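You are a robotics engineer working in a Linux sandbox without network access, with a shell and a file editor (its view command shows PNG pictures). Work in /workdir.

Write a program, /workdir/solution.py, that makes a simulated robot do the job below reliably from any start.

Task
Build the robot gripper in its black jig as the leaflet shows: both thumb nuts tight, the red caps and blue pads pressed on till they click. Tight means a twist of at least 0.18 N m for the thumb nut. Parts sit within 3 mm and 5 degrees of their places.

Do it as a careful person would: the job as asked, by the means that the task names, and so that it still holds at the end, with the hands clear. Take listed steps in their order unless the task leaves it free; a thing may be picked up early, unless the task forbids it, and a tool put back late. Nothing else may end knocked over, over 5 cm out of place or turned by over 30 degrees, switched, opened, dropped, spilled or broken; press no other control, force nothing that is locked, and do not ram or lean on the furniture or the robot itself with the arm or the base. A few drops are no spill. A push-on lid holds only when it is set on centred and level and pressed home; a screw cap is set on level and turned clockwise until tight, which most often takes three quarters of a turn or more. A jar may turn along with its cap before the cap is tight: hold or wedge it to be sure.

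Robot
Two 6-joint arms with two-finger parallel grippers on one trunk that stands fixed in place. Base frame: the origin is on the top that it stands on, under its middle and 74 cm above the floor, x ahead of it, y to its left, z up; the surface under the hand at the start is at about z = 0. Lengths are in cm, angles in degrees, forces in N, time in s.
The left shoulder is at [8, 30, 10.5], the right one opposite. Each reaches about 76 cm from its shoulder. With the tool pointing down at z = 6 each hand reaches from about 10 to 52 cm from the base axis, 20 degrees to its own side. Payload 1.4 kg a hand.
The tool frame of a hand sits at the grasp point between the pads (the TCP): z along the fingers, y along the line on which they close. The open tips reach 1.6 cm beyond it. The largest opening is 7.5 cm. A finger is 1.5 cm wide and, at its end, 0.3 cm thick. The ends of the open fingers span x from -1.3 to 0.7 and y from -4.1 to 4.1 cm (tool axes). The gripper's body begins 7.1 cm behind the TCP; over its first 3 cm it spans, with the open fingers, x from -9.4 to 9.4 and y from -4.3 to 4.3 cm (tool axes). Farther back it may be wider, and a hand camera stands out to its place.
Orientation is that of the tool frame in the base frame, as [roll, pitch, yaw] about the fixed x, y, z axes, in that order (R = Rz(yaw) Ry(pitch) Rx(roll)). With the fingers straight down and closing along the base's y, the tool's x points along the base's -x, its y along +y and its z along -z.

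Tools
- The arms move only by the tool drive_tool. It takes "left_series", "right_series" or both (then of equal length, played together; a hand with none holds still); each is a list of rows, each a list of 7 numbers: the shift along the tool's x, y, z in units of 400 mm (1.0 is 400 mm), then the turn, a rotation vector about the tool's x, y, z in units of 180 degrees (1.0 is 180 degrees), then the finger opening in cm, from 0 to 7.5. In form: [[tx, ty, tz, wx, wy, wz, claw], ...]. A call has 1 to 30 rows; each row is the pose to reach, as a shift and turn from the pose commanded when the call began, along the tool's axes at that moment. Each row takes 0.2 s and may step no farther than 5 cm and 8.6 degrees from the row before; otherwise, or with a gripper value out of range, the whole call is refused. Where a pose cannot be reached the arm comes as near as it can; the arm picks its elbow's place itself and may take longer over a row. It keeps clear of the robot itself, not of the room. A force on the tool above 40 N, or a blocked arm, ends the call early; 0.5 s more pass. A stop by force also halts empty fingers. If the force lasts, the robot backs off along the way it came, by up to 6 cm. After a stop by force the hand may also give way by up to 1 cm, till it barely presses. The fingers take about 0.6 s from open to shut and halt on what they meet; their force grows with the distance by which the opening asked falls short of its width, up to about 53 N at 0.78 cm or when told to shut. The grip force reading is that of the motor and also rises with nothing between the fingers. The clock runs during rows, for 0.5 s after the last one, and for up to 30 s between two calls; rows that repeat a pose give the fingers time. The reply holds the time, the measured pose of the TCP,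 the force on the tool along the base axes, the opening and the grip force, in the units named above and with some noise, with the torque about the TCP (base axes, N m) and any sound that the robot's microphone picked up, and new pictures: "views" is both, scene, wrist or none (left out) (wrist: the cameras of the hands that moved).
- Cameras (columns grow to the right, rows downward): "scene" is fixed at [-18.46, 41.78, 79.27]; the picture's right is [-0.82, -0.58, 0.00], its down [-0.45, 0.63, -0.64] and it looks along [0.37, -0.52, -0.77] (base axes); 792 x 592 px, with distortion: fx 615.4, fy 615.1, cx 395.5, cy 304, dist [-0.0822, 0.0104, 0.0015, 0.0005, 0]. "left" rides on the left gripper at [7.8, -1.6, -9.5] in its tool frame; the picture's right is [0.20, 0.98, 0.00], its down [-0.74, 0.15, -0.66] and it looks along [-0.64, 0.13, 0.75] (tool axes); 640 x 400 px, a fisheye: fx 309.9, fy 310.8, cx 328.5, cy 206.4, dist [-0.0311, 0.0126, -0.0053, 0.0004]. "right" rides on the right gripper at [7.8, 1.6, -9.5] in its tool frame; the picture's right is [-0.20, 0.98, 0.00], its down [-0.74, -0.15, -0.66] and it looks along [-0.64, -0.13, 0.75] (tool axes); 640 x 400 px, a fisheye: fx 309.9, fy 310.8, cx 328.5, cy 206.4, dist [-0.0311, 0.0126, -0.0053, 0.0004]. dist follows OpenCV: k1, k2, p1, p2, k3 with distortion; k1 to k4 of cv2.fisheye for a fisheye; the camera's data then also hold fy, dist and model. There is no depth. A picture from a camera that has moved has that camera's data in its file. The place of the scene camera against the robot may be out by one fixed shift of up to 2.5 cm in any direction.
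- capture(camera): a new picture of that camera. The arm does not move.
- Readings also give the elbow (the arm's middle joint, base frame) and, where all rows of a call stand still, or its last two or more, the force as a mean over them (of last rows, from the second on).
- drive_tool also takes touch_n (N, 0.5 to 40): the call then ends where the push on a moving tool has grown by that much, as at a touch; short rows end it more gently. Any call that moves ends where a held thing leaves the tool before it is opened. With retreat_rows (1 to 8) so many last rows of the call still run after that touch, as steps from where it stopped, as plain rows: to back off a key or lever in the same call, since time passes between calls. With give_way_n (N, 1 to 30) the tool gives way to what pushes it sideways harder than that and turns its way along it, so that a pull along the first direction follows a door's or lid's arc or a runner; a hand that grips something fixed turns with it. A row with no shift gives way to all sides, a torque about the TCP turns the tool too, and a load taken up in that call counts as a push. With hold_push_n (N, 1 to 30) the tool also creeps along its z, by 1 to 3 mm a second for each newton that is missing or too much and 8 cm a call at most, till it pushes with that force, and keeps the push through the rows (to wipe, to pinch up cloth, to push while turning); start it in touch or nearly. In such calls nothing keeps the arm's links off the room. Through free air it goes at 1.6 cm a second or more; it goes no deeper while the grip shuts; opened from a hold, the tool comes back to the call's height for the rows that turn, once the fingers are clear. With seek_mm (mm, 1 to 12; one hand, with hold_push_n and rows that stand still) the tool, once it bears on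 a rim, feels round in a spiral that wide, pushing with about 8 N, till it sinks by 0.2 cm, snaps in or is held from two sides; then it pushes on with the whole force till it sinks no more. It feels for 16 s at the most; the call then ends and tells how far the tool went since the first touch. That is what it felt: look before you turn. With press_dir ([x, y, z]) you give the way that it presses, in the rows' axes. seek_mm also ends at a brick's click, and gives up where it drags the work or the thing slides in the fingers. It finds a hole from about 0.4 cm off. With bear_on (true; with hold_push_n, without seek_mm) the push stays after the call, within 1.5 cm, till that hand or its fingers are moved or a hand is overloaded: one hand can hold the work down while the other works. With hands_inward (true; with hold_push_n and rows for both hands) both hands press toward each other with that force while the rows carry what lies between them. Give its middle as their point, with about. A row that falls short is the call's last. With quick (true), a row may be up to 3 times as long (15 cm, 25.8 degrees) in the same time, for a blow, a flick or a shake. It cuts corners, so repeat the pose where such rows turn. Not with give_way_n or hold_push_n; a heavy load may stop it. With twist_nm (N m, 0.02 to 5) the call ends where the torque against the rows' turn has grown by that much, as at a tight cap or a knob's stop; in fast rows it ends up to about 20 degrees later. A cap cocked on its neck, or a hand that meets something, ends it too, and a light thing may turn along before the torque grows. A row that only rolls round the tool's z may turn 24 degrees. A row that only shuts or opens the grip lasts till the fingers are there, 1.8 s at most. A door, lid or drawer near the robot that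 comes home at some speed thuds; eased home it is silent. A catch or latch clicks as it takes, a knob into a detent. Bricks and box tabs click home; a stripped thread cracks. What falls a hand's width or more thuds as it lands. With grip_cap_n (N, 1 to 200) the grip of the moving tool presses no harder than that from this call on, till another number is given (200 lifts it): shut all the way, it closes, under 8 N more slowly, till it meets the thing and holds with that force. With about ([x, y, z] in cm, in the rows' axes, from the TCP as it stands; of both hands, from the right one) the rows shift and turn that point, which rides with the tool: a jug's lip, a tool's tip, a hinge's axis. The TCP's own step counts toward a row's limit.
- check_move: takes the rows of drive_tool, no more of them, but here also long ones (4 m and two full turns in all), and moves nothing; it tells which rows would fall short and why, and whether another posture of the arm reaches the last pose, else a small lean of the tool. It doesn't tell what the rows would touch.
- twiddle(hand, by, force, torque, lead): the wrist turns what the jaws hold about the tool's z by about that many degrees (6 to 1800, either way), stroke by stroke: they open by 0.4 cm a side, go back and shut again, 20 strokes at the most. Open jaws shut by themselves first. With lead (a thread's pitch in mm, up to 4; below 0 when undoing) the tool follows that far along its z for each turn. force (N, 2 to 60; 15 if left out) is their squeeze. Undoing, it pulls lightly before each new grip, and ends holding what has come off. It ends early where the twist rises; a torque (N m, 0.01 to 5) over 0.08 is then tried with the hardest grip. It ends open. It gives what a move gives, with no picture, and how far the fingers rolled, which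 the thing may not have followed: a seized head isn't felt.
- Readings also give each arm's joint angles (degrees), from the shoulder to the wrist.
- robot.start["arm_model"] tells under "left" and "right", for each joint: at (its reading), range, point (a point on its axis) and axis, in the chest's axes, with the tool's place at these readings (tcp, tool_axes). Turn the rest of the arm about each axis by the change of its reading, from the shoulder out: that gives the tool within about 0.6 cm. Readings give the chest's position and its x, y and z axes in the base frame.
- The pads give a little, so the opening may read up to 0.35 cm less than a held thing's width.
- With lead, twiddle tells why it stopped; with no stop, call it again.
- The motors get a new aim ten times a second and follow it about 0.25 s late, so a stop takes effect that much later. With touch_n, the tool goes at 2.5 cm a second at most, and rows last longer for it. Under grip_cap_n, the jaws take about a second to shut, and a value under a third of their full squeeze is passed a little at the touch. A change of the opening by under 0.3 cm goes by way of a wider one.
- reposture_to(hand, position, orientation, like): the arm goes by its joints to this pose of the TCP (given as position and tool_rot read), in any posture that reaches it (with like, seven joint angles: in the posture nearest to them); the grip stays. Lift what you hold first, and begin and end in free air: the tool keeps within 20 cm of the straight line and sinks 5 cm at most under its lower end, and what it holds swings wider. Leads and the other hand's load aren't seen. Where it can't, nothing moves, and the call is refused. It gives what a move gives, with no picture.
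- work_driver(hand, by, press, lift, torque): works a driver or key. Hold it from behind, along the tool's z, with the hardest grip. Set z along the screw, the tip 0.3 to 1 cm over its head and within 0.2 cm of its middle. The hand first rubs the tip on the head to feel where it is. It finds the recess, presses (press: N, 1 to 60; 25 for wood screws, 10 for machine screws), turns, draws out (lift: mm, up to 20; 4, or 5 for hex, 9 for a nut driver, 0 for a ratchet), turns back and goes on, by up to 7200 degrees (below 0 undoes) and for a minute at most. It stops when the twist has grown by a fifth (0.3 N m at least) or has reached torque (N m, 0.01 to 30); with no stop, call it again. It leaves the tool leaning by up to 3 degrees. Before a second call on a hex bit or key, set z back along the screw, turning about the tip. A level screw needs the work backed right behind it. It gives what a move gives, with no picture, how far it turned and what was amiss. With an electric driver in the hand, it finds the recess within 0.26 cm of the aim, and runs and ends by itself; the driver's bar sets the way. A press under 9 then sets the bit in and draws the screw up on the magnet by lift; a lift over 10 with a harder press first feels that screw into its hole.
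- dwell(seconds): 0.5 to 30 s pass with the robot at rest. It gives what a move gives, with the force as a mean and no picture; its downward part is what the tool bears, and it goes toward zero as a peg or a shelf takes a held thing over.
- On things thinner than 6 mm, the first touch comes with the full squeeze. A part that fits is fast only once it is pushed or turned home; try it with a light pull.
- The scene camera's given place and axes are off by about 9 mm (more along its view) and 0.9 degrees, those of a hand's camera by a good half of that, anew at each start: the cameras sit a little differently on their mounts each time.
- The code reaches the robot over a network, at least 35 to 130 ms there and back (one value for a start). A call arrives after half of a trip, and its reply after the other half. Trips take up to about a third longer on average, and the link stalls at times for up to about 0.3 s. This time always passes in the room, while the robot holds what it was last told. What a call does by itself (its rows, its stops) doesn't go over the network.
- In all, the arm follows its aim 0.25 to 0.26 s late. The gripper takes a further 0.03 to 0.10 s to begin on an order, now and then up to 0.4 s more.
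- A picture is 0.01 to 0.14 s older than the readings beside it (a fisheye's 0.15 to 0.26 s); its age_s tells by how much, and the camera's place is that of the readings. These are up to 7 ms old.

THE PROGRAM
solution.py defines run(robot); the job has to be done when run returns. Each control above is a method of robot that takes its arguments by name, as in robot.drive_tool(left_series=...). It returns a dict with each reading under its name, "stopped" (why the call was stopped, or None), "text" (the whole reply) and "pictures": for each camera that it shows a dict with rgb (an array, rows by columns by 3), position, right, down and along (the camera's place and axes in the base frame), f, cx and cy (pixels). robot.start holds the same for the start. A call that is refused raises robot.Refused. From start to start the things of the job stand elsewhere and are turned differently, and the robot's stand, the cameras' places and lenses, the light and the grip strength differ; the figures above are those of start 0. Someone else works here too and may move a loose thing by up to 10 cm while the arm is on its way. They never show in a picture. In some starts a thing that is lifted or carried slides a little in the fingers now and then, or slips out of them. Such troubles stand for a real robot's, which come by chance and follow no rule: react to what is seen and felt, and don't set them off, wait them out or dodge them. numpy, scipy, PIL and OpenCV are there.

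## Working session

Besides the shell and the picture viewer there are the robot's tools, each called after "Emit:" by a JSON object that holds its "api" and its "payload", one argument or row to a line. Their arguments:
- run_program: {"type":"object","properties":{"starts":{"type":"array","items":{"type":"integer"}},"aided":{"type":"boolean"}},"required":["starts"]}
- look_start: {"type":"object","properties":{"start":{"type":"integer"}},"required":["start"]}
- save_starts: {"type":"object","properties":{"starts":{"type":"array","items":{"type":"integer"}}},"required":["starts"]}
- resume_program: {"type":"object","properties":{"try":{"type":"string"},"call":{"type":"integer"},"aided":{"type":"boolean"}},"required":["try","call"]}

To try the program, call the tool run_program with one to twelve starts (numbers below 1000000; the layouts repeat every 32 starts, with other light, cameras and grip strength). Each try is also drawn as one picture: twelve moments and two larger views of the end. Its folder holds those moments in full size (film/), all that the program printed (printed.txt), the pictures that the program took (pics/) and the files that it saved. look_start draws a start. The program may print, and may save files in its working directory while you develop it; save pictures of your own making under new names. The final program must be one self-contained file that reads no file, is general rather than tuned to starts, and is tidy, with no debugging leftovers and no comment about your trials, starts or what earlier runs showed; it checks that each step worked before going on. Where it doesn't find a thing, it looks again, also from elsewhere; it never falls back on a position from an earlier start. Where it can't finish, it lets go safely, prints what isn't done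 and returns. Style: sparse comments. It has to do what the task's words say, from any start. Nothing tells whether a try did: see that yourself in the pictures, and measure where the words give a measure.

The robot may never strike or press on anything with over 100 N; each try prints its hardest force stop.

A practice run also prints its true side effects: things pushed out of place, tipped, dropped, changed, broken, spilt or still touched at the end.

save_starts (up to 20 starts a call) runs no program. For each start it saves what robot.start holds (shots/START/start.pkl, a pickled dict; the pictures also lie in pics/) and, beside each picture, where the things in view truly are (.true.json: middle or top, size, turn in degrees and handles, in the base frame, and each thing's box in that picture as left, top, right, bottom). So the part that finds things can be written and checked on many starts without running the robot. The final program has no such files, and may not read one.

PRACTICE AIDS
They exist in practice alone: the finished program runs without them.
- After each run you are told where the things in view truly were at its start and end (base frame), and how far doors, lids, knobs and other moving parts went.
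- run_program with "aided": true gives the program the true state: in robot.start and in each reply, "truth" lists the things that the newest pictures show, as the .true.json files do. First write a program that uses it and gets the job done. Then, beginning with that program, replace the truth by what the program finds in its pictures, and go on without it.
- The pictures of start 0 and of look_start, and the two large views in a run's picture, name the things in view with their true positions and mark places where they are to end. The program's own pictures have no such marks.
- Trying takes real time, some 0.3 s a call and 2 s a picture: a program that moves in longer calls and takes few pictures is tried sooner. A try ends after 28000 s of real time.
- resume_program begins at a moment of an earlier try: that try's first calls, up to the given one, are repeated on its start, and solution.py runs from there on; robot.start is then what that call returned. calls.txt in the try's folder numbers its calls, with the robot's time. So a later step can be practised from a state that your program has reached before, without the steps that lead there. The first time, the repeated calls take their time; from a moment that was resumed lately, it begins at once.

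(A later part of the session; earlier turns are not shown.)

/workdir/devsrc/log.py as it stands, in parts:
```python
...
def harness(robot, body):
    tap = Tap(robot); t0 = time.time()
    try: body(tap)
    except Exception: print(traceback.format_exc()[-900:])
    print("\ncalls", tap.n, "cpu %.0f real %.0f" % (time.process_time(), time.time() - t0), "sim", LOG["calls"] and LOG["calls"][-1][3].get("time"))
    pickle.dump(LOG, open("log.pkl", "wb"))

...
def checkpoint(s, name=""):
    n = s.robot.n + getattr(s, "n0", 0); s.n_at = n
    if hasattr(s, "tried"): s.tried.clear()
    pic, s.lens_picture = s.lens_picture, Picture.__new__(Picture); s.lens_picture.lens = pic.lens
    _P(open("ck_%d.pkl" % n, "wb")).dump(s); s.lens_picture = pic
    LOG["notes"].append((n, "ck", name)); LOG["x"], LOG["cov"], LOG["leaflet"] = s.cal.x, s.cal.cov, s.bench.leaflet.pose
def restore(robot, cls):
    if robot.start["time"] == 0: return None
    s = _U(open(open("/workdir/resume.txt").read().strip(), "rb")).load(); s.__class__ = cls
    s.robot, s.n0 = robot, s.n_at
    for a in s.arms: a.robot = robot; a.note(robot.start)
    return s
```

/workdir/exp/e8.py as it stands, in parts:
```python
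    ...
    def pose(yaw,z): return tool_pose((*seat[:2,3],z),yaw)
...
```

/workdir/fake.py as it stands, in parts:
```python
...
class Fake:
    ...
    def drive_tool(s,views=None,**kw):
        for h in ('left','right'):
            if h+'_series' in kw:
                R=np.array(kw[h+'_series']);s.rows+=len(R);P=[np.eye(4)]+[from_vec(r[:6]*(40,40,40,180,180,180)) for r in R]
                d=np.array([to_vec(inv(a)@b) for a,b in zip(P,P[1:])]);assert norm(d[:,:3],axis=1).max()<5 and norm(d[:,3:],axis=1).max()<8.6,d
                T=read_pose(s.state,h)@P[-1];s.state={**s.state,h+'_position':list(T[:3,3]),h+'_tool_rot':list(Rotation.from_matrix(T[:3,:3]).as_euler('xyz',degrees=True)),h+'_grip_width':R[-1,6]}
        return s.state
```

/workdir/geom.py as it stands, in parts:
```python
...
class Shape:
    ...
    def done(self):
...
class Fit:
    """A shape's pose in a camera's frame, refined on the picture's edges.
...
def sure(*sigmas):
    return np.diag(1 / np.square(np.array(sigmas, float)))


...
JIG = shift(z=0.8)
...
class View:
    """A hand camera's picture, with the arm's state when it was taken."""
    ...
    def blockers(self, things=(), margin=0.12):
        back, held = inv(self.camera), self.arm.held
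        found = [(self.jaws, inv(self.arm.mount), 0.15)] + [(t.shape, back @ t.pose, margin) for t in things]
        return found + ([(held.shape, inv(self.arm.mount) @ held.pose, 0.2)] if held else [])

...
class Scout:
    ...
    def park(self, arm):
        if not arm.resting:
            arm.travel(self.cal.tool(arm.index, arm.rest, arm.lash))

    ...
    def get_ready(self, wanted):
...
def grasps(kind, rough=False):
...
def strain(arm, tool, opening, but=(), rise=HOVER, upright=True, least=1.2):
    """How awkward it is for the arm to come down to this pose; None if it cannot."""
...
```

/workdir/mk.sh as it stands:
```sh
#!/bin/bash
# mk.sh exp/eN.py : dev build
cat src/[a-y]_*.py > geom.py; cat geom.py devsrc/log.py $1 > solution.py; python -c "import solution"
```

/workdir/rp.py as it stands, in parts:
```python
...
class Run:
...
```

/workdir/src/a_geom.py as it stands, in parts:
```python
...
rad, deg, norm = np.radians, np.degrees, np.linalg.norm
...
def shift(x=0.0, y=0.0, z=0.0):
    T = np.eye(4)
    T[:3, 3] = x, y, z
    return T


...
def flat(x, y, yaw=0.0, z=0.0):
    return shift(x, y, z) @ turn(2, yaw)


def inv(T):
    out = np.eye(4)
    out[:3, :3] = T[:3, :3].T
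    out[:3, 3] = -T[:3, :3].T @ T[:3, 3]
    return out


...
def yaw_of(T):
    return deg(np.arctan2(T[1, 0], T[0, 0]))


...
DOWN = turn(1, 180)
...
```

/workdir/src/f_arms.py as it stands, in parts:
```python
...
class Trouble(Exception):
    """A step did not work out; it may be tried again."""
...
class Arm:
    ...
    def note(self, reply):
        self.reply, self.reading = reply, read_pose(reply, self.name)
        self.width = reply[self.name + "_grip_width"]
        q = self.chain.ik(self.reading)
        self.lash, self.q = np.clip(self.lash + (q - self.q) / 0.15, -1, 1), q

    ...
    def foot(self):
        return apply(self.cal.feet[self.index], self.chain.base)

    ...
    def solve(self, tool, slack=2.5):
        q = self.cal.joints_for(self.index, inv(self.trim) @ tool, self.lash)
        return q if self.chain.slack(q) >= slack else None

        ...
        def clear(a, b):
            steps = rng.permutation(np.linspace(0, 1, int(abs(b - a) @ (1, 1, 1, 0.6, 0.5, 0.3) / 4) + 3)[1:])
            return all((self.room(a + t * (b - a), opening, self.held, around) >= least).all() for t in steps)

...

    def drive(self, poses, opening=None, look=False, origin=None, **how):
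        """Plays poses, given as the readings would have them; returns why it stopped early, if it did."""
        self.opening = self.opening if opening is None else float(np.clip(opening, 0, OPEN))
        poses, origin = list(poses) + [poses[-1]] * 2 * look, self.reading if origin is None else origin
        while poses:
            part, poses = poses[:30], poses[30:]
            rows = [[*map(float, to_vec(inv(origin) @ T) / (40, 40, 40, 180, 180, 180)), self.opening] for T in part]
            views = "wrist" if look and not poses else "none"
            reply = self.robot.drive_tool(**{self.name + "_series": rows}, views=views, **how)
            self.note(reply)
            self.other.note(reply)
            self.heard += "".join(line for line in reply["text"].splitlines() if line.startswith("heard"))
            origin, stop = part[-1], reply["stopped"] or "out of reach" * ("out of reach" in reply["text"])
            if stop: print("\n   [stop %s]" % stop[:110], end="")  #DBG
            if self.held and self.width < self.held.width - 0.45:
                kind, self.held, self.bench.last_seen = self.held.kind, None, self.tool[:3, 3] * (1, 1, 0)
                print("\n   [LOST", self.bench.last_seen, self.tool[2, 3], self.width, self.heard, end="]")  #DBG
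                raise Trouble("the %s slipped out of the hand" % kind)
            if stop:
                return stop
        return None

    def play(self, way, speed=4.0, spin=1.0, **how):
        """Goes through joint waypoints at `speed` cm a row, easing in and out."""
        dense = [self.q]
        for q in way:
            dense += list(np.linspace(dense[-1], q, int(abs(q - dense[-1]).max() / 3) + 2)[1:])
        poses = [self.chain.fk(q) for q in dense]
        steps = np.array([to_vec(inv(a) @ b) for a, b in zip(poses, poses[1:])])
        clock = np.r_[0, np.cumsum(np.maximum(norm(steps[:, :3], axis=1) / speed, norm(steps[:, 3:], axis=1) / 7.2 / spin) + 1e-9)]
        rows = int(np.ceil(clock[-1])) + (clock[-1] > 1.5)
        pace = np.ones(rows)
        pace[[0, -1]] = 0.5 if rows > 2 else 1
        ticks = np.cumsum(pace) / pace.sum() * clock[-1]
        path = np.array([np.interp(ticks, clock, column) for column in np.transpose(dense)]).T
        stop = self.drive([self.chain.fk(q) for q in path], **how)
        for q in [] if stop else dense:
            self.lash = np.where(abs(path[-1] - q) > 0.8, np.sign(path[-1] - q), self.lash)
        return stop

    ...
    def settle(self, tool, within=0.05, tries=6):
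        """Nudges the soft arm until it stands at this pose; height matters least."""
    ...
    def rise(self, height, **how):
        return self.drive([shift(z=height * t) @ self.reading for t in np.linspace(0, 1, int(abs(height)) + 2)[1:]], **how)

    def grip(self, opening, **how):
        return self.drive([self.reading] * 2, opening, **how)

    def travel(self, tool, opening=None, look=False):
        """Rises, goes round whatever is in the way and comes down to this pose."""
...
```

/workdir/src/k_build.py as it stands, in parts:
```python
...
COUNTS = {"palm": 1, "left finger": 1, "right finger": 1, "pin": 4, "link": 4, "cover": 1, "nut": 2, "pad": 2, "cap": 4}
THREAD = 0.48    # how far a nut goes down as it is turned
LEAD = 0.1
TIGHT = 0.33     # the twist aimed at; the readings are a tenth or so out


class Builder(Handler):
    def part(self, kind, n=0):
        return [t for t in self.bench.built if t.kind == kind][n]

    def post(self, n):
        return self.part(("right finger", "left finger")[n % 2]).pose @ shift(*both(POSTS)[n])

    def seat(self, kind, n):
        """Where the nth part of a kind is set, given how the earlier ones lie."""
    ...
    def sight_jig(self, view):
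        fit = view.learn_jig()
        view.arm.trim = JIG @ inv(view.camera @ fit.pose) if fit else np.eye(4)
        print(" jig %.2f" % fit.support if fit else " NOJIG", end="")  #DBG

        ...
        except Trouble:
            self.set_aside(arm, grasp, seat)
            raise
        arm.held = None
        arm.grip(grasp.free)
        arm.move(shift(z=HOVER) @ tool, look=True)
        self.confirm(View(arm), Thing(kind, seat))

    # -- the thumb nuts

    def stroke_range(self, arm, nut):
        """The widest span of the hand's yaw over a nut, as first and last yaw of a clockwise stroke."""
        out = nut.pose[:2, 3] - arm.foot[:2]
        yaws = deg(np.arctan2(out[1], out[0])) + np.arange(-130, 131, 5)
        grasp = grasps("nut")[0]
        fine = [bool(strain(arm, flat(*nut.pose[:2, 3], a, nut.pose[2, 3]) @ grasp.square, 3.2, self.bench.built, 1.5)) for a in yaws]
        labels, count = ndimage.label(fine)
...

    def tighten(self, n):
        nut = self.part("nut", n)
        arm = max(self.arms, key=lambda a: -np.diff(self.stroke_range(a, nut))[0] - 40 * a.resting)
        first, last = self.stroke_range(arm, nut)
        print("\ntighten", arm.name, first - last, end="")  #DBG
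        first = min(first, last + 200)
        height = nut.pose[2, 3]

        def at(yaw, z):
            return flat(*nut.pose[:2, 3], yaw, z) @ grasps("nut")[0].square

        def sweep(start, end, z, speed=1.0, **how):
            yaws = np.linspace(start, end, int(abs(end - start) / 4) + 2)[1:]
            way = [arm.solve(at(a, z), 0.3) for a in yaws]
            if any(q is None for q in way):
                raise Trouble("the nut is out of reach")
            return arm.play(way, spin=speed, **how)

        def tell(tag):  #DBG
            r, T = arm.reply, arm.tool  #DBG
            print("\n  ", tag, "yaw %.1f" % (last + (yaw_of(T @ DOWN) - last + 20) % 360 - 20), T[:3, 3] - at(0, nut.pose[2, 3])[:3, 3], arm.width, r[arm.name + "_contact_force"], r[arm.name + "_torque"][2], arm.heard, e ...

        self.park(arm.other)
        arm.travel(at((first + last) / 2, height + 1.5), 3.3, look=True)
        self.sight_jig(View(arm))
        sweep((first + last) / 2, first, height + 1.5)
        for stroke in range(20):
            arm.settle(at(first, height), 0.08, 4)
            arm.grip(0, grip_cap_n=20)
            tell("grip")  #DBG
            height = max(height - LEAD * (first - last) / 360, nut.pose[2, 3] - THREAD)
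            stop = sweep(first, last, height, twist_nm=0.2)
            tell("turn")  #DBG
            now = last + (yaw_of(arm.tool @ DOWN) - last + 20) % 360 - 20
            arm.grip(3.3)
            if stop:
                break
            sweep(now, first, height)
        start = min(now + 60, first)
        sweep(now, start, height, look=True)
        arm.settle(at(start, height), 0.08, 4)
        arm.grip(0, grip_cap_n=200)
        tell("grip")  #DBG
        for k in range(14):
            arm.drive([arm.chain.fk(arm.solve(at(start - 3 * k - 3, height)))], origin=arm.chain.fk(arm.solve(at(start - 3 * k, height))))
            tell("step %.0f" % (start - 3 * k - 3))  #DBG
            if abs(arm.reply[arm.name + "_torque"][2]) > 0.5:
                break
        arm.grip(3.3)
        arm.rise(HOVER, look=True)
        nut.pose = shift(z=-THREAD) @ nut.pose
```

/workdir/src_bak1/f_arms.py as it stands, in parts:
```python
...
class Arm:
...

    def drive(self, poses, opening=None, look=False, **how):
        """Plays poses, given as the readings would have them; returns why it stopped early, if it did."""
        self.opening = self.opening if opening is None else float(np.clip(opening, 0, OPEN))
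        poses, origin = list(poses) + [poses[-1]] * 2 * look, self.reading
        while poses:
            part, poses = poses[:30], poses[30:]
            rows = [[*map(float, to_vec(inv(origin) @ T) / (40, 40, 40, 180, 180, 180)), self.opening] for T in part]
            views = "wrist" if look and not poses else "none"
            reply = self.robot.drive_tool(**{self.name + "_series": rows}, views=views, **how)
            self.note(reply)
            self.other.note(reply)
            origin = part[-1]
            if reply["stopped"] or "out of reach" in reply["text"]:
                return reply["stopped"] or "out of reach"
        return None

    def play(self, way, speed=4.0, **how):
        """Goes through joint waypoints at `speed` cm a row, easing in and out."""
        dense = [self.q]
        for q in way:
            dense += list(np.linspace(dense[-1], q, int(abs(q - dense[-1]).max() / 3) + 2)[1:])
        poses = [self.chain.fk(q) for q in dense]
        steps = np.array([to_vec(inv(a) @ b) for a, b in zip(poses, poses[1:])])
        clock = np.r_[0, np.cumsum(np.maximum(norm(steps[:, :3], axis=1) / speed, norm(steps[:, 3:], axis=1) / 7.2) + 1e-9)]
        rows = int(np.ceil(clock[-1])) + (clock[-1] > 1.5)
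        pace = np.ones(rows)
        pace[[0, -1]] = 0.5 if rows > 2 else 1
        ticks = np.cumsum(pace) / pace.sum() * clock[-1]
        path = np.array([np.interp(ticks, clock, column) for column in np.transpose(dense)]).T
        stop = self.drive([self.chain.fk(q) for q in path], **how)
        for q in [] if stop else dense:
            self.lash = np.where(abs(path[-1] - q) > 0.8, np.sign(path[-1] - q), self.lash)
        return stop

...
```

```bash
cd /workdir; for n in 2 5; do head -12 runs/015_start$n/printed.txt | cut -c1-420; done; python - <<'EOF'
from rp import *
r=Run('015_start2'); C=r.log['calls']
for (a,b) in list(zip(C,C[1:]))[130:142]:
    n,name,kw,rep,t=b; rows=kw.get('right_series') or kw.get('left_series'); print(n,len(rows),rows[-1][6],[k for k in kw if 'series' not in k and k!='views'],'sim %.1f real %.1f'%(rep['time']-a[3]['time'],t))
EOF
```

```text
palm right p0 r0 s0 w5.0 [-17.  -9.] seen 0.61 0.69 touch 0.02 width 4.97 held 0.70 0.70 [ 0.01 -0.04  0.31] jig 0.83 creep [-0.01  0.    0.14] 4/0 [ 0.03  0.07 -0.1 ]  jig 0.72 check 0.67 267 [ 0.03  0.05 -0.    0.4   0.19  0.07]
cover right p8 r0 s0 w5.0 [-27.   5.] seen 0.73 0.81 touch -0.03 width 4.96 held 0.79 0.79 [-0.01 -0.01 -0.17] jig 0.83 creep [ 0.03 -0.06  0.06] creep [ 0.01 -0.03  0.05] 4/0 [0.02 0.02 0.02]  jig 0.81 check 0.59 206 [-0.07 -0.07 -0.02 -0.77  0.43 -0.03]
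nut right p0 r0 s0 w2.5 [-15.   1.] seen 0.69 0.77 touch -0.03 width 2.36 held 0.77 0.79 [ 0.04 -0.02 -0.56] jig 0.84 creep [-0.09 -0.02 -0.13] creep [ 0.06  0.08 -0.02] creep [-0.06 -0.09  0.1 ] 4/0 [-0.04 -0.07  0.02]  jig 0.84 check 0.79 51 [-0.06 -0.05  0.02  0.17  0.03 -0.01]
tighten right 250.0 jig 0.82
   grip yaw 174.3 [-0.04  0.04 -0.12] 2.42 [0.7, 0.1, 1.2] -0.02 
   turn yaw -24.9 [-0.02  0.06 -0.17] 2.42 [-0.3, -0.8, 1.8] 0.05 
   grip yaw 174.8 [ 0.02  0.01 -0.02] 2.45 [1.6, -0.2, 0.2] 0.03 
   turn yaw -25.7 [ 0.08  0.01 -0.05] 2.45 [3.0, -0.2, 0.0] 0.07 
   grip yaw 174.9 [ 0.03  0.01 -0.08] 2.42 [3.9, 1.3, 1.9] 0.01 
   turn yaw -25.8 [ 0.08 -0.01 -0.14] 2.4 [3.5, -0.3, 1.2] 0.08 
   grip yaw 174.2 [-0.02  0.05 -0.08] 2.42 [-1.6, -1.8, 0.3] -0.01 

palm right p0 r0 s0 w5.0 [-16. -18.] seen 0.64 0.72 touch 0.03 width 4.97 held 0.69 0.69 [0.08 0.03 0.43] jig 0.83 creep [0.01 0.03 0.13] 4/0 [-0.05  0.04 -0.01]  jig 0.72 check 0.69 283 [ 0.01  0.05  0.04  0.33  0.14 -0.09]
cover right p0 r0 s0 w5.0 [-36. -18.] seen 0.66 0.75 touch -0.01 width 4.97 held 0.78 0.78 [ 0.12 -0.06 -0.08] jig 0.84 creep [-0.06 -0.05  0.03] creep [ 0.03 -0.05  0.01] 4/0 [ 0.02  0.03 -0.01]  jig 0.84 check 0.57 204 [-0.13 -0.07 -0.41 -0.87  0.29  0.07]
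nut right p0 r0 s0 w2.5 [-12.  13.] seen 0.66 0.75 touch -0.03 width 2.42 held 0.77 0.81 [-0.01 -0.01 -0.41] jig 0.82 creep [-0.03 -0.1   0.08] creep [0.   0.06 0.22] 4/0 [-0.01 -0.02  0.02]  jig 0.83 check 0.74 51 [-0.02 -0.03  0.02  0.15  0.03  0.01]
tighten right 245.0 jig 0.82
   grip yaw 175.0 [-0.14  0.02  0.02] 2.42 [3.3, 0.1, -0.4] 0.09 
   turn yaw -24.7 [ 0.12 -0.07 -0.06] 2.42 [0.3, -1.5, 0.5] 0.05 
   grip yaw 175.1 [-0.06 -0.01 -0.02] 2.44 [3.0, 0.9, 1.6] 0.02 
   turn yaw -24.9 [ 0.09 -0.02 -0.07] 2.44 [-1.4, -1.1, 1.9] 0.08 
   grip yaw 175.3 [ 0.   -0.01 -0.16] 2.42 [3.5, -0.5, 1.1] 0.01 
   turn yaw -24.6 [-0.01 -0.08 -0.2 ] 2.42 [0.4, 0.0, -0.2] 0.04 
   grip yaw 175.3 [ 0.   -0.05 -0.1 ] 2.42 [4.0, 1.0, 2.0] -0.06 
132 2 0.0 ['grip_cap_n'] sim 1.4 real 1.5
133 29 0.0 ['twist_nm'] sim 6.4 real 7.6
134 2 3.3 [] sim 1.4 real 1.0
135 29 3.3 [] sim 6.4 real 3.6
136 1 3.3 [] sim 0.7 real 0.8
137 1 3.3 [] sim 0.8 real 0.7
138 1 3.3 [] sim 0.8 real 0.6
139 1 3.3 [] sim 0.7 real 0.6
140 2 0.0 ['grip_cap_n'] sim 1.4 real 1.4
141 29 0.0 ['twist_nm'] sim 7.2 real 7.4
142 2 3.3 [] sim 1.2 real 1.2
143 29 3.3 [] sim 6.4 real 4.5
```

```bash
cd /workdir; python - <<'EOF'
s=open('src/k_build.py').read()
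a=s.index('    # -- the thumb nuts')
s=s[:a]+'''    def tighten(self, n):
        nut = self.part("nut", n)
        hand = max((NutHand(arm, nut) for arm in self.arms), key=lambda h: min(h.first - h.last, 150) - 40 * h.arm.resting)
        arm = hand.arm
        print("\\ntighten", arm.name, hand.first - hand.last, end="")  #DBG
        if hand.first - hand.last < 30:
            raise Trouble("the nut cannot be turned")
        self.park(arm.other)
        arm.travel(hand.at(hand.first - 30, 1.4), hand.WIDE, look=True)
        self.sight_jig(View(arm))
        try:
            twist = hand.screw_down()
        finally:
            arm.grip(hand.WIDE, grip_cap_n=200)
            arm.rise(2.5, look=True)
        view = View(arm)
        self.sight_jig(view)
        seated = shift(z=self.part("palm").pose[2, 3] + 3.25 - nut.pose[2, 3]) @ nut.pose
        seen = inv(arm.trim @ view.camera) @ seated
        fits = [Fit(view.picture, nut.shape, seen @ shift(z=z), sure(0.05, 0.05, 0.4, 0.5, 0.5, 0.1), view.blockers(), (5, 3)) for z in (0, THREAD)]
        height = (inv(seen) @ max(fits, key=lambda f: f.support).pose)[2, 3]
        print(" twist %.2f height %.2f %.2f %.2f" % (twist, height, fits[0].support, fits[1].support), end="")  #DBG
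        nut.pose = shift(z=np.clip(height, 0, THREAD)) @ seated
        if twist < TIGHT or height > 0.6 * THREAD:
            raise Trouble("the nut is not down and tight")

    def persist(self, step, *what):
        self.tried.clear()
        for _ in range(9):
            try:
                return step(*what)
            except Trouble as trouble:
                last = trouble
                print(" TROUBLE", trouble, end="")  #DBG
        raise last

    def build(self, steps):
        """Works through the list of steps, taking each off it once it is done."""
        while steps:
            kind, n = steps[0]
            self.persist(self.tighten, n) if kind == "tight nut" else self.persist(self.install, kind, n)
            steps.pop(0)
            checkpoint(self, kind)  #DBG

    def stand_back(self):
        for arm in self.arms:
            with suppress(Trouble):
                self.park(arm)


def leaflet_steps():
    steps = []
    for kind, count in COUNTS.items():
        for n in range(count):
            steps += [(kind, n)] + [("tight nut", n)] * (kind == "nut")
    return steps
'''
s=s.replace('''class Builder(Handler):''','''class NutHand:
    """Turns a nut about its stud in strokes, over the span of yaws that the arm has there."""

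    WIDE = 3.3

    def __init__(self, arm, nut):
        self.arm, self.nut, self.sunk = arm, nut, 0.0
        out = nut.pose[:2, 3] - arm.foot[:2]
        yaws = deg(np.arctan2(out[1], out[0])) + np.arange(-125, 126, 5)
        runs, count = ndimage.label([bool(strain(arm, self.at(a), self.WIDE, arm.bench.built, 1.5)) for a in yaws])
        span = yaws[runs == 1 + np.argmax(np.bincount(runs)[1:])] if count else [0]
        self.first, self.last = min(span[-1], span[0] + 205), span[0]

    def at(self, yaw, above=0.0):
        x, y, z = self.nut.pose[:3, 3]
        return flat(x, y, yaw, max(z - self.sunk, JIG[2, 3] + 3.25) + above) @ grasps("nut")[0].square

    def sweep(self, end, above=0.0, **how):
        start = self.last - 40 + (yaw_of(self.arm.tool @ DOWN) - self.last + 40) % 360
        way = [self.arm.solve(self.at(a, above), 0.3) for a in np.linspace(start, end, int(abs(end - start) / 4) + 2)[1:]]
        if any(q is None for q in way):
            raise Trouble("the nut is out of reach")
        return self.arm.play(way, **how)

    def nip_up(self):
        """Turns on in small steps; returns the twist that was last held."""
        twists = [0.0, 0.0]
        for yaw in np.arange(self.first - 4, max(self.last, self.first - 100), -4):
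            self.sweep(yaw)
            twists.append(self.arm.reply[self.arm.name + "_torque"][2])
            if min(twists[-2:]) >= TIGHT:
                break
        print(" nip", np.array(twists[2:]), end="")  #DBG
        return min(twists[-2:])

    def screw_down(self):
        arm, snug, twist, turned = self.arm, False, 0.0, 0.0
        self.sweep(self.first, 1.4)
        while twist < TIGHT and turned < 8 * 360:
            arm.settle(self.at(self.first), 0.1, 3)
            arm.grip(0, grip_cap_n=200 if snug else 20)
            if abs(arm.width - 2.45) > 0.3:
                raise Trouble("the jaws missed the nut")
            turned += self.first - self.last
            self.sunk = LEAD * turned / 360
            if snug:
                twist = self.nip_up()
                snug = twist > TIGHT / 2
            else:
                snug = bool(self.sweep(self.last, twist_nm=0.2))
            print(" %d" % turned, arm.heard, end="")  #DBG
            arm.grip(self.WIDE)
            self.sweep(self.first if twist < TIGHT else self.first - 30)
        return twist


class Builder(Handler):''').replace("TIGHT = 0.33 ","TIGHT = 0.34 ")
open('src/k_build.py','w').write(s)
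def sub(fn,a,b,n=1):
    s=open(fn).read(); assert s.count(a)>=1,(fn,a); open(fn,'w').write(s.replace(a,b))
f='src/f_arms.py'
sub(f,'def drive(self, poses, opening=None, look=False, origin=None, **how):','def drive(self, poses, opening=None, look=False, **how):')
sub(f,', self.reading if origin is None else origin',', self.reading')
sub(f,'def play(self, way, speed=4.0, spin=1.0, **how):','def play(self, way, speed=4.0, **how):')
sub(f,' / 7.2 / spin)',' / 7.2)')
sub(f,'''            reply = self.robot.drive_tool(**{self.name + "_series": rows}, views=views, **how)
''','''            try:
                reply = self.robot.drive_tool(**{self.name + "_series": rows}, views=views, **how)
            except self.robot.Refused as refusal:
                raise Trouble(str(refusal))
''')
sub('src/k_build.py','''        arm = hand.arm
''','''        arm, arm.heard = hand.arm, ""
''')
sub('src/k_build.py','''        arm, arm.heard = hand.arm, ""
''','''        arm = hand.arm
''')
sub('devsrc/log.py','''    try: body(tap)
    except Exception: print(traceback.format_exc()[-900:])
''','''    import contextlib
    with open("dbg.txt", "w") as f, contextlib.redirect_stdout(f):
        try: res = body(tap)
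        except Exception: res = traceback.format_exc()[-500:]
        print("\\nRESULT", res)
    print(res, end="")
''')
sub('devsrc/log.py','print("\\ncalls"','print(" calls"')
sub('devsrc/log.py','''    n = s.robot.n + getattr(s, "n0", 0); s.n_at = n
''','''    n = s.robot.n + getattr(s, "n0", 0); s.n_at = n; print(" @%d" % n, end="")
''')
EOF
cat > exp/e10.py <<'EOF'
WANTED=["palm","left finger","right finger","rack","cover"]+["link"]*4+["nut","pad"]*2+["cap"]*4
def body(robot):
    s=restore(robot,Builder)
    if s is None:
        s=Builder(robot);s.steps=leaflet_steps();s.get_ready(WANTED);checkpoint(s)
    try: s.build(s.steps)
    except Trouble as t: return "GAVE UP %s %s"%(s.steps[0],t)
    finally: s.stand_back()
    return "DONE"
def run(robot): harness(robot,body)
EOF
./mk.sh exp/e10.py
```

```text
(no output)
```

Emit:
{"api": "run_program", "payload": {
  "starts": [0,2,5,7,10,11,15,19,20,24,30,31]
}}

```text
start 0: the program ran to its end; ended at 618 s after 284 calls; force stops 0; side effects: none; picture: runs/016_start0/film.png
truly, at the start (base frame, cm): gripper palm middle [9.4, 13.1, 2.1], turned 44.0 degrees; left gripper finger middle [26.4, 23.7, 1.7], turned 3.0 degrees; right gripper finger middle [39.2, 14.1, 1.7], turned 82.0 degrees; pivot pin middle [32.9, -21.0, 2.1], turned -89.0 degrees; finger link middle [41.7, -19.3, 0.5], turned -41.0 degrees; pivot pin middle [32.9, -24.6, 2.1], turned -89.0 degrees; finger link middle [48.0, -30.5, 0.5], turned 68.0 degrees; pivot pin middle [33.0, -28.2, 2.1], turned -89.0 degrees; finger link middle [12.6, -20.8, 0.5], turned -104.0 degrees; pivot pin middle [33.0, -31.8, 2.1], turned -89.0 degrees; finger link middle [20.8, -35.2, 0.5], turned -111.0 degrees; palm cover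 middle [26.6, 5.0, 0.4], turned 176.0 degrees; finger pad middle [24.0, -51.0, 1.0], turned -54.0 degrees; pin cap middle [25.7, -43.9, 0.7], turned -43.0 degrees; pin cap middle [29.8, -38.9, 0.7], turned 17.0 degrees; thumb nut middle [29.9, 14.8, 0.8], turned 170.0 degrees
truly, at the end (base frame, cm): gripper palm middle [22.2, -9.0, 2.9], turned -90.0 degrees; left gripper finger middle [32.7, -3.7, 2.5], turned -90.0 degrees; right gripper finger middle [32.6, -14.2, 2.5], turned -90.0 degrees; pivot pin middle [22.9, -4.2, 2.8], turned -59.0 degrees; finger link middle [27.0, -6.3, 2.7], turned -70.0 degrees; pivot pin middle [22.9, -13.6, 2.8], turned -15.0 degrees; finger link middle [48.0, -30.5, 0.5], turned 68.0 degrees; pivot pin middle [24.1, -7.4, 2.8], turned -30.0 degrees; finger link middle [27.0, -11.6, 2.7], turned -111.0 degrees; pivot pin middle [24.1, -10.5, 2.8], turned -33.0 degrees; finger link middle [25.8, -14.7, 2.7], turned -110.0 degrees; palm cover middle [26.6, 5.0, 0.4], turned 176.0 degrees; thumb nut middle [14.0, 25.3, 0.8], turned 161.0 degrees; finger pad middle [24.0, -51.0, 1.0], turned -54.0 degrees; pin cap middle [25.7, -43.9, 0.7], turned -43.0 degrees; pin cap middle [29.8, -38.9, 0.7], turned 17.0 degrees
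~^^^^^^^^^^^^^^^^^^^^^^^^^^^^^^^^^^^^
  File "solution.py", line 722, in gap_to
    shape.distance(apply(inv(between), thing.shape.p)).min()]
    ~~~~~~~~~~~~~~~~~~~~~~~~~~~~~~~~~~~~~~~~~~~~~~~~~~~~~~^^
    return umr_minimum(a, axis, None, out, keepdims, initial, where)
ValueError: zero-size array to reduction operation minimum which has no identity
 calls 284 cpu 99 real 1293 sim 618.0

start 2: the program ran to its end; ended at 178 s after 64 calls; force stops 0; side effects: none; picture: runs/016_start2/film.png
truly, at the start (base frame, cm): gripper palm middle [24.2, -7.0, 2.1], turned -172.0 degrees; left gripper finger middle [52.0, 4.7, 1.7], turned 157.0 degrees; right gripper finger middle [25.7, 10.4, 1.7], turned 151.0 degrees; pivot pin middle [36.6, -36.1, 2.1], turned -93.0 degrees; finger link middle [39.4, -59.8, 0.5], turned -46.0 degrees; pivot pin middle [36.4, -39.7, 2.1], turned -93.0 degrees; finger link middle [20.6, -33.5, 0.5], turned -10.0 degrees; pivot pin middle [36.2, -43.2, 2.1], turned -93.0 degrees; finger link middle [9.6, -53.7, 0.5], turned 61.0 degrees; pivot pin middle [36.0, -46.8, 2.1], turned -93.0 degrees; finger link middle [23.7, -52.2, 0.5], turned 168.0 degrees; palm cover middle [38.9, 3.1, 0.4], turned 52.0 degrees; thumb nut middle [36.2, 15.3, 0.8], turned 38.0 degrees; finger pad middle [14.7, -40.2, 1.0], turned -165.0 degrees; pin cap middle [44.7, -47.1, 0.7], turned -145.0 degrees; pin cap middle [50.6, -57.1, 0.7], turned -44.0 degrees
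truly, at the end (base frame, cm): gripper palm middle [27.2, -24.0, 2.9], turned -90.0 degrees; left gripper finger middle [52.0, 4.7, 1.7], turned 157.0 degrees; right gripper finger middle [25.7, 10.4, 1.7], turned 151.0 degrees; pivot pin middle [36.6, -36.1, 2.1], turned -93.0 degrees; finger link middle [39.4, -59.8, 0.5], turned -46.0 degrees; pivot pin middle [36.4, -39.7, 2.1], turned -93.0 degrees; finger link middle [20.6, -33.5, 0.5], turned -10.0 degrees; pivot pin middle [36.2, -43.2, 2.1], turned -93.0 degrees; finger link middle [9.6, -53.7, 0.5], turned 61.0 degrees; pivot pin middle [36.0, -46.8, 2.1], turned -93.0 degrees; finger link middle [23.7, -52.2, 0.5], turned 168.0 degrees; palm cover middle [38.9, 3.1, 0.4], turned 52.0 degrees; thumb nut middle [36.2, 15.3, 0.8], turned 38.0 degrees; finger pad middle [14.7, -40.2, 1.0], turned -165.0 degrees; pin cap middle [44.7, -47.1, 0.7], turned -145.0 degrees; pin cap middle [50.6, -57.1, 0.7], turned -44.0 degrees
~^^^^^^^^^^^^^^^^^^^^^^^^^^^^^^^^^^^^
  File "solution.py", line 722, in gap_to
    shape.distance(apply(inv(between), thing.shape.p)).min()]
    ~~~~~~~~~~~~~~~~~~~~~~~~~~~~~~~~~~~~~~~~~~~~~~~~~~~~~~^^
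    return umr_minimum(a, axis, None, out, keepdims, initial, where)
ValueError: zero-size array to reduction operation minimum which has no identity
 calls 64 cpu 62 real 821 sim 178.1

start 5: the program ran to its end; ended at 174 s after 73 calls; force stops 0; side effects: none; picture: runs/016_start5/film.png
truly, at the start (base frame, cm): gripper palm middle [15.1, -8.2, 2.1], turned -157.0 degrees; left gripper finger middle [35.6, 11.1, 1.7], turned -50.0 degrees; right gripper finger middle [56.1, 9.5, 1.7], turned 136.0 degrees; pivot pin middle [37.2, -41.7, 2.1], turned -94.0 degrees; finger link middle [16.8, -23.3, 0.5], turned 158.0 degrees; pivot pin middle [37.0, -45.3, 2.1], turned -94.0 degrees; finger link middle [26.4, -36.5, 0.5], turned -48.0 degrees; pivot pin middle [36.8, -48.9, 2.1], turned -94.0 degrees; finger link middle [53.3, -58.9, 0.5], turned 85.0 degrees; pivot pin middle [36.5, -52.5, 2.1], turned -94.0 degrees; finger link middle [14.5, -54.9, 0.5], turned 58.0 degrees; palm cover middle [15.0, 12.0, 0.4], turned -68.0 degrees; thumb nut middle [48.1, -6.2, 0.8], turned 139.0 degrees; finger pad middle [17.0, -44.9, 1.0], turned -131.0 degrees; pin cap middle [37.8, -36.0, 0.7], turned 7.0 degrees; pin cap middle [48.6, -44.2, 0.7], turned -110.0 degrees
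truly, at the end (base frame, cm): gripper palm middle [27.2, -24.0, 2.9], turned -90.0 degrees; left gripper finger middle [37.7, -18.7, 2.5], turned -90.0 degrees; right gripper finger middle [56.1, 9.5, 1.7], turned 136.0 degrees; pivot pin middle [37.2, -41.7, 2.1], turned -94.0 degrees; finger link middle [16.8, -23.3, 0.5], turned 158.0 degrees; pivot pin middle [37.0, -45.3, 2.1], turned -94.0 degrees; finger link middle [26.4, -36.5, 0.5], turned -48.0 degrees; pivot pin middle [36.8, -48.9, 2.1], turned -94.0 degrees; finger link middle [53.3, -58.9, 0.5], turned 85.0 degrees; pivot pin middle [36.5, -52.5, 2.1], turned -94.0 degrees; finger link middle [14.5, -54.9, 0.5], turned 58.0 degrees; palm cover middle [15.0, 12.0, 0.4], turned -68.0 degrees; thumb nut middle [48.1, -6.2, 0.8], turned 139.0 degrees; finger pad middle [17.0, -44.9, 1.0], turned -131.0 degrees; pin cap middle [37.8, -36.0, 0.7], turned 7.0 degrees; pin cap middle [48.6, -44.2, 0.7], turned -110.0 degrees
~^^^^^^^^^^^^^^^^^^^^^^^^^^^^^^^^^^^^
  File "solution.py", line 722, in gap_to
    shape.distance(apply(inv(between), thing.shape.p)).min()]
    ~~~~~~~~~~~~~~~~~~~~~~~~~~~~~~~~~~~~~~~~~~~~~~~~~~~~~~^^
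    return umr_minimum(a, axis, None, out, keepdims, initial, where)
ValueError: zero-size array to reduction operation minimum which has no identity
 calls 73 cpu 58 real 813 sim 173.9

start 7: the simulator could not run this start; take another

start 10: the program ran to its end; ended at 231 s after 74 calls; force stops 0; side effects: none; picture: runs/016_start10/film.png
truly, at the start (base frame, cm): gripper palm middle [23.6, 2.1, 2.1], turned -9.0 degrees; left gripper finger middle [8.7, 14.1, 1.7], turned -42.0 degrees; right gripper finger middle [-8.2, 20.6, 1.7], turned -121.0 degrees; pivot pin middle [32.6, 45.1, 2.1], turned 26.0 degrees; finger link middle [51.9, 30.8, 0.5], turned -25.0 degrees; pivot pin middle [35.8, 46.7, 2.1], turned 26.0 degrees; finger link middle [52.9, 57.4, 0.5], turned 129.0 degrees; pivot pin middle [39.1, 48.2, 2.1], turned 26.0 degrees; finger link middle [38.4, 71.5, 0.5], turned -92.0 degrees; pivot pin middle [42.3, 49.8, 2.1], turned 26.0 degrees; finger link middle [39.9, 28.4, 0.5], turned -10.0 degrees; palm cover middle [-14.1, 3.8, 0.4], turned -12.0 degrees; thumb nut middle [3.5, 7.7, 0.8], turned 112.0 degrees; finger pad middle [46.7, 43.8, 1.0], turned 156.0 degrees; pin cap middle [16.6, 19.7, 0.7], turned -46.0 degrees; pin cap middle [32.3, 66.0, 0.7], turned 45.0 degrees
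truly, at the end (base frame, cm): gripper palm middle [26.1, 29.1, 2.9], turned 45.0 degrees; left gripper finger middle [8.7, 14.1, 1.7], turned -42.0 degrees; right gripper finger middle [-8.2, 20.6, 1.7], turned -121.0 degrees; pivot pin middle [32.6, 45.1, 2.1], turned 26.0 degrees; finger link middle [51.9, 30.8, 0.5], turned -25.0 degrees; finger link middle [52.9, 57.4, 0.5], turned 129.0 degrees; pivot pin middle [39.1, 48.2, 2.1], turned 26.0 degrees; finger link middle [38.4, 71.5, 0.5], turned -92.0 degrees; pivot pin middle [42.3, 49.8, 2.1], turned 26.0 degrees; finger link middle [39.9, 28.4, 0.5], turned -10.0 degrees; palm cover middle [-14.1, 3.8, 0.4], turned -12.0 degrees; thumb nut middle [3.5, 7.7, 0.8], turned 112.0 degrees; finger pad middle [46.7, 43.8, 1.0], turned 156.0 degrees; pin cap middle [16.6, 19.7, 0.7], turned -46.0 degrees; pin cap middle [32.3, 66.0, 0.7], turned 45.0 degrees; thumb nut middle [36.8, 19.9, 0.8], turned 20.0 degrees
~^^^^^^^^^^^^^^^^^^^^^^^^^^^^^^^^^^^^
  File "solution.py", line 722, in gap_to
    shape.distance(apply(inv(between), thing.shape.p)).min()]
    ~~~~~~~~~~~~~~~~~~~~~~~~~~~~~~~~~~~~~~~~~~~~~~~~~~~~~~^^
    return umr_minimum(a, axis, None, out, keepdims, initial, where)
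ValueError: zero-size array to reduction operation minimum which has no identity
 calls 74 cpu 65 real 869 sim 231.3

start 11: the program ran to its end; ended at 193 s after 64 calls; force stops 0; side effects: none; picture: runs/016_start11/film.png
truly, at the start (base frame, cm): gripper palm middle [29.4, 5.1, 2.1], turned 16.0 degrees; left gripper finger middle [44.6, 34.3, 1.7], turned 119.0 degrees; right gripper finger middle [42.3, 7.0, 1.7], turned -169.0 degrees; pivot pin middle [34.1, -20.9, 2.1], turned -122.0 degrees; finger link middle [43.9, -27.2, 0.5], turned -92.0 degrees; pivot pin middle [32.2, -24.0, 2.1], turned -122.0 degrees; finger link middle [46.4, -15.9, 0.5], turned -15.0 degrees; pivot pin middle [30.3, -27.0, 2.1], turned -122.0 degrees; finger link middle [22.1, -47.9, 0.5], turned -157.0 degrees; pivot pin middle [28.4, -30.1, 2.1], turned -122.0 degrees; finger link middle [6.3, -11.8, 0.5], turned 48.0 degrees; palm cover middle [5.6, 14.9, 0.4], turned -72.0 degrees; thumb nut middle [41.9, 18.8, 0.8], turned 156.0 degrees; finger pad middle [24.2, -35.6, 1.0], turned -18.0 degrees; pin cap middle [15.0, -39.3, 0.7], turned 16.0 degrees; pin cap middle [40.4, -47.1, 0.7], turned 154.0 degrees
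truly, at the end (base frame, cm): gripper palm middle [27.2, -9.3, 3.2], turned -90.0 degrees; left gripper finger middle [44.6, 34.3, 1.7], turned 119.0 degrees; right gripper finger middle [42.3, 7.0, 1.7], turned -169.0 degrees; pivot pin middle [34.1, -20.9, 2.1], turned -122.0 degrees; finger link middle [43.9, -27.2, 0.5], turned -92.0 degrees; pivot pin middle [32.2, -24.0, 2.1], turned -122.0 degrees; finger link middle [46.4, -15.9, 0.5], turned -15.0 degrees; pivot pin middle [30.3, -27.0, 2.1], turned -122.0 degrees; finger link middle [22.1, -47.9, 0.5], turned -157.0 degrees; pivot pin middle [28.4, -30.1, 2.1], turned -122.0 degrees; finger link middle [6.3, -11.8, 0.5], turned 48.0 degrees; palm cover middle [5.6, 14.9, 0.4], turned -72.0 degrees; finger pad middle [24.2, -35.6, 1.0], turned -18.0 degrees; pin cap middle [15.0, -39.3, 0.7], turned 16.0 degrees; pin cap middle [40.4, -47.1, 0.7], turned 154.0 degrees; thumb nut middle [59.5, 21.1, 0.8], turned -152.0 degrees
~^^^^^^^^^^^^^^^^^^^^^^^^^^^^^^^^^^^^
  File "solution.py", line 722, in gap_to
    shape.distance(apply(inv(between), thing.shape.p)).min()]
    ~~~~~~~~~~~~~~~~~~~~~~~~~~~~~~~~~~~~~~~~~~~~~~~~~~~~~~^^
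    return umr_minimum(a, axis, None, out, keepdims, initial, where)
ValueError: zero-size array to reduction operation minimum which has no identity
 calls 64 cpu 66 real 825 sim 192.9

start 15: the program ran to its end; ended at 194 s after 65 calls; force stops 0; side effects: none; picture: runs/016_start15/film.png
truly, at the start (base frame, cm): gripper palm middle [38.8, 33.4, 2.1], turned -104.0 degrees; left gripper finger middle [56.7, 37.1, 1.7], turned -174.0 degrees; right gripper finger middle [16.7, 0.4, 1.7], turned -87.0 degrees; pivot pin middle [40.7, -9.9, 2.1], turned -121.0 degrees; finger link middle [22.9, -8.7, 0.5], turned 106.0 degrees; pivot pin middle [38.8, -12.9, 2.1], turned -121.0 degrees; finger link middle [34.5, -36.3, 0.5], turned -65.0 degrees; pivot pin middle [37.0, -16.0, 2.1], turned -121.0 degrees; finger link middle [17.2, -21.5, 0.5], turned 138.0 degrees; pivot pin middle [35.1, -19.1, 2.1], turned -121.0 degrees; finger link middle [27.2, -20.6, 0.5], turned -89.0 degrees; palm cover middle [22.8, 25.9, 0.4], turned 92.0 degrees; thumb nut middle [19.0, 43.0, 0.8], turned 149.0 degrees; finger pad middle [28.1, -29.2, 1.0], turned -94.0 degrees; pin cap middle [51.7, -25.4, 0.7], turned 117.0 degrees; pin cap middle [24.6, -15.1, 0.7], turned -89.0 degrees
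truly, at the end (base frame, cm): gripper palm middle [27.2, 6.0, 2.9], turned -90.0 degrees; left gripper finger middle [56.7, 37.1, 1.7], turned -174.0 degrees; right gripper finger middle [16.7, 0.4, 1.7], turned -87.0 degrees; pivot pin middle [40.7, -9.9, 2.1], turned -121.0 degrees; finger link middle [22.9, -8.7, 0.5], turned 106.0 degrees; pivot pin middle [38.8, -12.9, 2.1], turned -121.0 degrees; finger link middle [34.5, -36.3, 0.5], turned -65.0 degrees; pivot pin middle [37.0, -16.0, 2.1], turned -121.0 degrees; finger link middle [17.2, -21.5, 0.5], turned 138.0 degrees; pivot pin middle [35.1, -19.1, 2.1], turned -121.0 degrees; finger link middle [27.2, -20.6, 0.5], turned -89.0 degrees; palm cover middle [22.8, 25.9, 0.4], turned 92.0 degrees; thumb nut middle [19.0, 43.0, 0.8], turned 149.0 degrees; finger pad middle [28.1, -29.2, 1.0], turned -94.0 degrees; pin cap middle [51.7, -25.4, 0.7], turned 117.0 degrees; pin cap middle [24.6, -15.1, 0.7], turned -89.0 degrees
~^^^^^^^^^^^^^^^^^^^^^^^^^^^^^^^^^^^^
  File "solution.py", line 722, in gap_to
    shape.distance(apply(inv(between), thing.shape.p)).min()]
    ~~~~~~~~~~~~~~~~~~~~~~~~~~~~~~~~~~~~~~~~~~~~~~~~~~~~~~^^
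    return umr_minimum(a, axis, None, out, keepdims, initial, where)
ValueError: zero-size array to reduction operation minimum which has no identity
 calls 65 cpu 67 real 828 sim 193.7

start 19: the simulator could not run this start; take another

start 20: the simulator could not run this start; take another

start 24: the program ran to its end; ended at 146 s after 32 calls; force stops 0; side effects: none; picture: runs/016_start24/film.png
truly, at the start (base frame, cm): gripper palm middle [20.1, 37.6, 2.1], turned -151.0 degrees; left gripper finger middle [38.4, 20.9, 1.7], turned -180.0 degrees; right gripper finger middle [51.0, 39.8, 1.7], turned 58.0 degrees; pivot pin middle [30.6, -5.3, 2.1], turned -95.0 degrees; finger link middle [19.3, -6.0, 0.5], turned -115.0 degrees; pivot pin middle [30.3, -8.8, 2.1], turned -95.0 degrees; finger link middle [16.9, -28.6, 0.5], turned 79.0 degrees; pivot pin middle [29.9, -12.4, 2.1], turned -95.0 degrees; finger link middle [59.3, -26.4, 0.5], turned -171.0 degrees; pivot pin middle [29.6, -16.0, 2.1], turned -95.0 degrees; finger link middle [41.4, -11.2, 0.5], turned 142.0 degrees; palm cover middle [11.3, 9.2, 0.4], turned 104.0 degrees; thumb nut middle [35.5, 34.9, 0.8], turned -28.0 degrees; finger pad middle [43.9, -24.8, 1.0], turned 8.0 degrees; pin cap middle [47.8, -1.1, 0.7], turned 60.0 degrees; pin cap middle [35.4, -23.1, 0.7], turned -154.0 degrees
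truly, at the end (base frame, cm): gripper palm middle [20.1, 37.6, 2.1], turned -151.0 degrees; left gripper finger middle [38.4, 20.9, 1.7], turned -180.0 degrees; right gripper finger middle [51.0, 39.8, 1.7], turned 58.0 degrees; pivot pin middle [30.6, -5.3, 2.1], turned -95.0 degrees; finger link middle [19.3, -6.0, 0.5], turned -115.0 degrees; pivot pin middle [30.3, -8.8, 2.1], turned -95.0 degrees; finger link middle [16.9, -28.6, 0.5], turned 79.0 degrees; pivot pin middle [29.9, -12.4, 2.1], turned -95.0 degrees; finger link middle [59.3, -26.4, 0.5], turned -171.0 degrees; pivot pin middle [29.6, -16.0, 2.1], turned -95.0 degrees; finger link middle [41.4, -11.2, 0.5], turned 142.0 degrees; palm cover middle [11.3, 9.2, 0.4], turned 104.0 degrees; thumb nut middle [35.5, 34.9, 0.8], turned -28.0 degrees; finger pad middle [43.9, -24.8, 1.0], turned 8.0 degrees; pin cap middle [47.8, -1.1, 0.7], turned 60.0 degrees; pin cap middle [35.4, -23.1, 0.7], turned -154.0 degrees
~^^^^^^^^^^^^^^^^^^^^^^^^^^^^^^^^^^^^
  File "solution.py", line 722, in gap_to
    shape.distance(apply(inv(between), thing.shape.p)).min()]
    ~~~~~~~~~~~~~~~~~~~~~~~~~~~~~~~~~~~~~~~~~~~~~~~~~~~~~~^^
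    return umr_minimum(a, axis, None, out, keepdims, initial, where)
ValueError: zero-size array to reduction operation minimum which has no identity
 calls 32 cpu 66 real 775 sim 146.0

start 30: the program ran to its end; ended at 231 s after 91 calls; force stops 0; side effects: none; picture: runs/016_start30/film.png
truly, at the start (base frame, cm): gripper palm middle [13.5, -1.2, 2.1], turned -106.0 degrees; left gripper finger middle [24.8, 8.3, 1.7], turned 174.0 degrees; right gripper finger middle [57.1, 14.9, 1.7], turned 167.0 degrees; pivot pin middle [41.0, -26.7, 2.1], turned -106.0 degrees; finger link middle [18.2, -18.0, 0.5], turned -76.0 degrees; pivot pin middle [40.0, -30.2, 2.1], turned -106.0 degrees; finger link middle [15.9, -30.7, 0.5], turned -140.0 degrees; pivot pin middle [39.0, -33.6, 2.1], turned -106.0 degrees; finger link middle [42.9, -47.5, 0.5], turned 43.0 degrees; pivot pin middle [38.0, -37.1, 2.1], turned -106.0 degrees; finger link middle [26.5, -36.6, 0.5], turned 32.0 degrees; palm cover middle [17.0, 19.9, 0.4], turned -159.0 degrees; thumb nut middle [38.9, 13.2, 0.8], turned -78.0 degrees; finger pad middle [51.6, -49.0, 1.0], turned -5.0 degrees; pin cap middle [28.2, -49.0, 0.7], turned 142.0 degrees; pin cap middle [26.1, 0.6, 0.7], turned 135.0 degrees
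truly, at the end (base frame, cm): gripper palm middle [27.2, -14.0, 2.9], turned -90.0 degrees; left gripper finger middle [37.7, -8.7, 2.5], turned -90.0 degrees; right gripper finger middle [57.1, 14.9, 1.7], turned 167.0 degrees; pivot pin middle [41.0, -26.7, 2.1], turned -106.0 degrees; finger link middle [18.2, -18.0, 0.5], turned -76.0 degrees; pivot pin middle [40.0, -30.2, 2.1], turned -106.0 degrees; finger link middle [15.9, -30.7, 0.5], turned -140.0 degrees; pivot pin middle [39.0, -33.6, 2.1], turned -106.0 degrees; finger link middle [42.9, -47.5, 0.5], turned 43.0 degrees; pivot pin middle [38.0, -37.1, 2.1], turned -106.0 degrees; finger link middle [26.5, -36.6, 0.5], turned 32.0 degrees; palm cover middle [17.0, 19.9, 0.4], turned -159.0 degrees; thumb nut middle [38.9, 13.2, 0.8], turned -78.0 degrees; finger pad middle [51.6, -49.0, 1.0], turned -5.0 degrees; pin cap middle [28.2, -49.0, 0.7], turned 142.0 degrees; pin cap middle [26.1, 0.6, 0.7], turned 135.0 degrees
~^^^^^^^^^^^^^^^^^^^^^^^^^^^^^^^^^^^^
  File "solution.py", line 722, in gap_to
    shape.distance(apply(inv(between), thing.shape.p)).min()]
    ~~~~~~~~~~~~~~~~~~~~~~~~~~~~~~~~~~~~~~~~~~~~~~~~~~~~~~^^
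    return umr_minimum(a, axis, None, out, keepdims, initial, where)
ValueError: zero-size array to reduction operation minimum which has no identity
 calls 91 cpu 65 real 861 sim 230.7

start 31: the program ran to its end; ended at 137 s after 30 calls; force stops 0; side effects: none; picture: runs/016_start31/film.png
truly, at the start (base frame, cm): gripper palm middle [21.5, 23.3, 2.1], turned -172.0 degrees; left gripper finger middle [39.9, 22.3, 1.7], turned -167.0 degrees; right gripper finger middle [44.3, 45.9, 1.7], turned -157.0 degrees; pivot pin middle [40.9, -9.2, 2.1], turned -107.0 degrees; finger link middle [30.0, -9.6, 0.5], turned -60.0 degrees; pivot pin middle [39.8, -12.6, 2.1], turned -107.0 degrees; finger link middle [41.3, -36.9, 0.5], turned 114.0 degrees; pivot pin middle [38.7, -16.1, 2.1], turned -107.0 degrees; finger link middle [19.6, -14.1, 0.5], turned -158.0 degrees; pivot pin middle [37.7, -19.5, 2.1], turned -107.0 degrees; finger link middle [55.0, -24.1, 0.5], turned -45.0 degrees; palm cover middle [17.5, 39.6, 0.4], turned -93.0 degrees; thumb nut middle [34.6, 48.2, 0.8], turned 166.0 degrees; finger pad middle [55.1, -11.9, 1.0], turned -81.0 degrees; pin cap middle [46.4, 4.7, 0.7], turned -81.0 degrees; pin cap middle [31.3, -29.9, 0.7], turned 42.0 degrees
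truly, at the end (base frame, cm): gripper palm middle [21.5, 23.3, 2.1], turned -172.0 degrees; left gripper finger middle [39.9, 22.3, 1.7], turned -167.0 degrees; right gripper finger middle [44.3, 45.9, 1.7], turned -157.0 degrees; pivot pin middle [40.9, -9.2, 2.1], turned -107.0 degrees; finger link middle [30.0, -9.6, 0.5], turned -60.0 degrees; pivot pin middle [39.8, -12.6, 2.1], turned -107.0 degrees; finger link middle [41.3, -36.9, 0.5], turned 114.0 degrees; pivot pin middle [38.7, -16.1, 2.1], turned -107.0 degrees; finger link middle [19.6, -14.1, 0.5], turned -158.0 degrees; pivot pin middle [37.7, -19.5, 2.1], turned -107.0 degrees; finger link middle [55.0, -24.1, 0.5], turned -45.0 degrees; palm cover middle [17.5, 39.6, 0.4], turned -93.0 degrees; thumb nut middle [34.6, 48.2, 0.8], turned 166.0 degrees; finger pad middle [55.1, -11.9, 1.0], turned -81.0 degrees; pin cap middle [46.4, 4.7, 0.7], turned -81.0 degrees; pin cap middle [31.3, -29.9, 0.7], turned 42.0 degrees
~^^^^^^^^^^^^^^^^^^^^^^^^^^^^^^^^^^^^
  File "solution.py", line 722, in gap_to
    shape.distance(apply(inv(between), thing.shape.p)).min()]
    ~~~~~~~~~~~~~~~~~~~~~~~~~~~~~~~~~~~~~~~~~~~~~~~~~~~~~~^^
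    return umr_minimum(a, axis, None, out, keepdims, initial, where)
ValueError: zero-size array to reduction operation minimum which has no identity
 calls 30 cpu 63 real 760 sim 137.3
```

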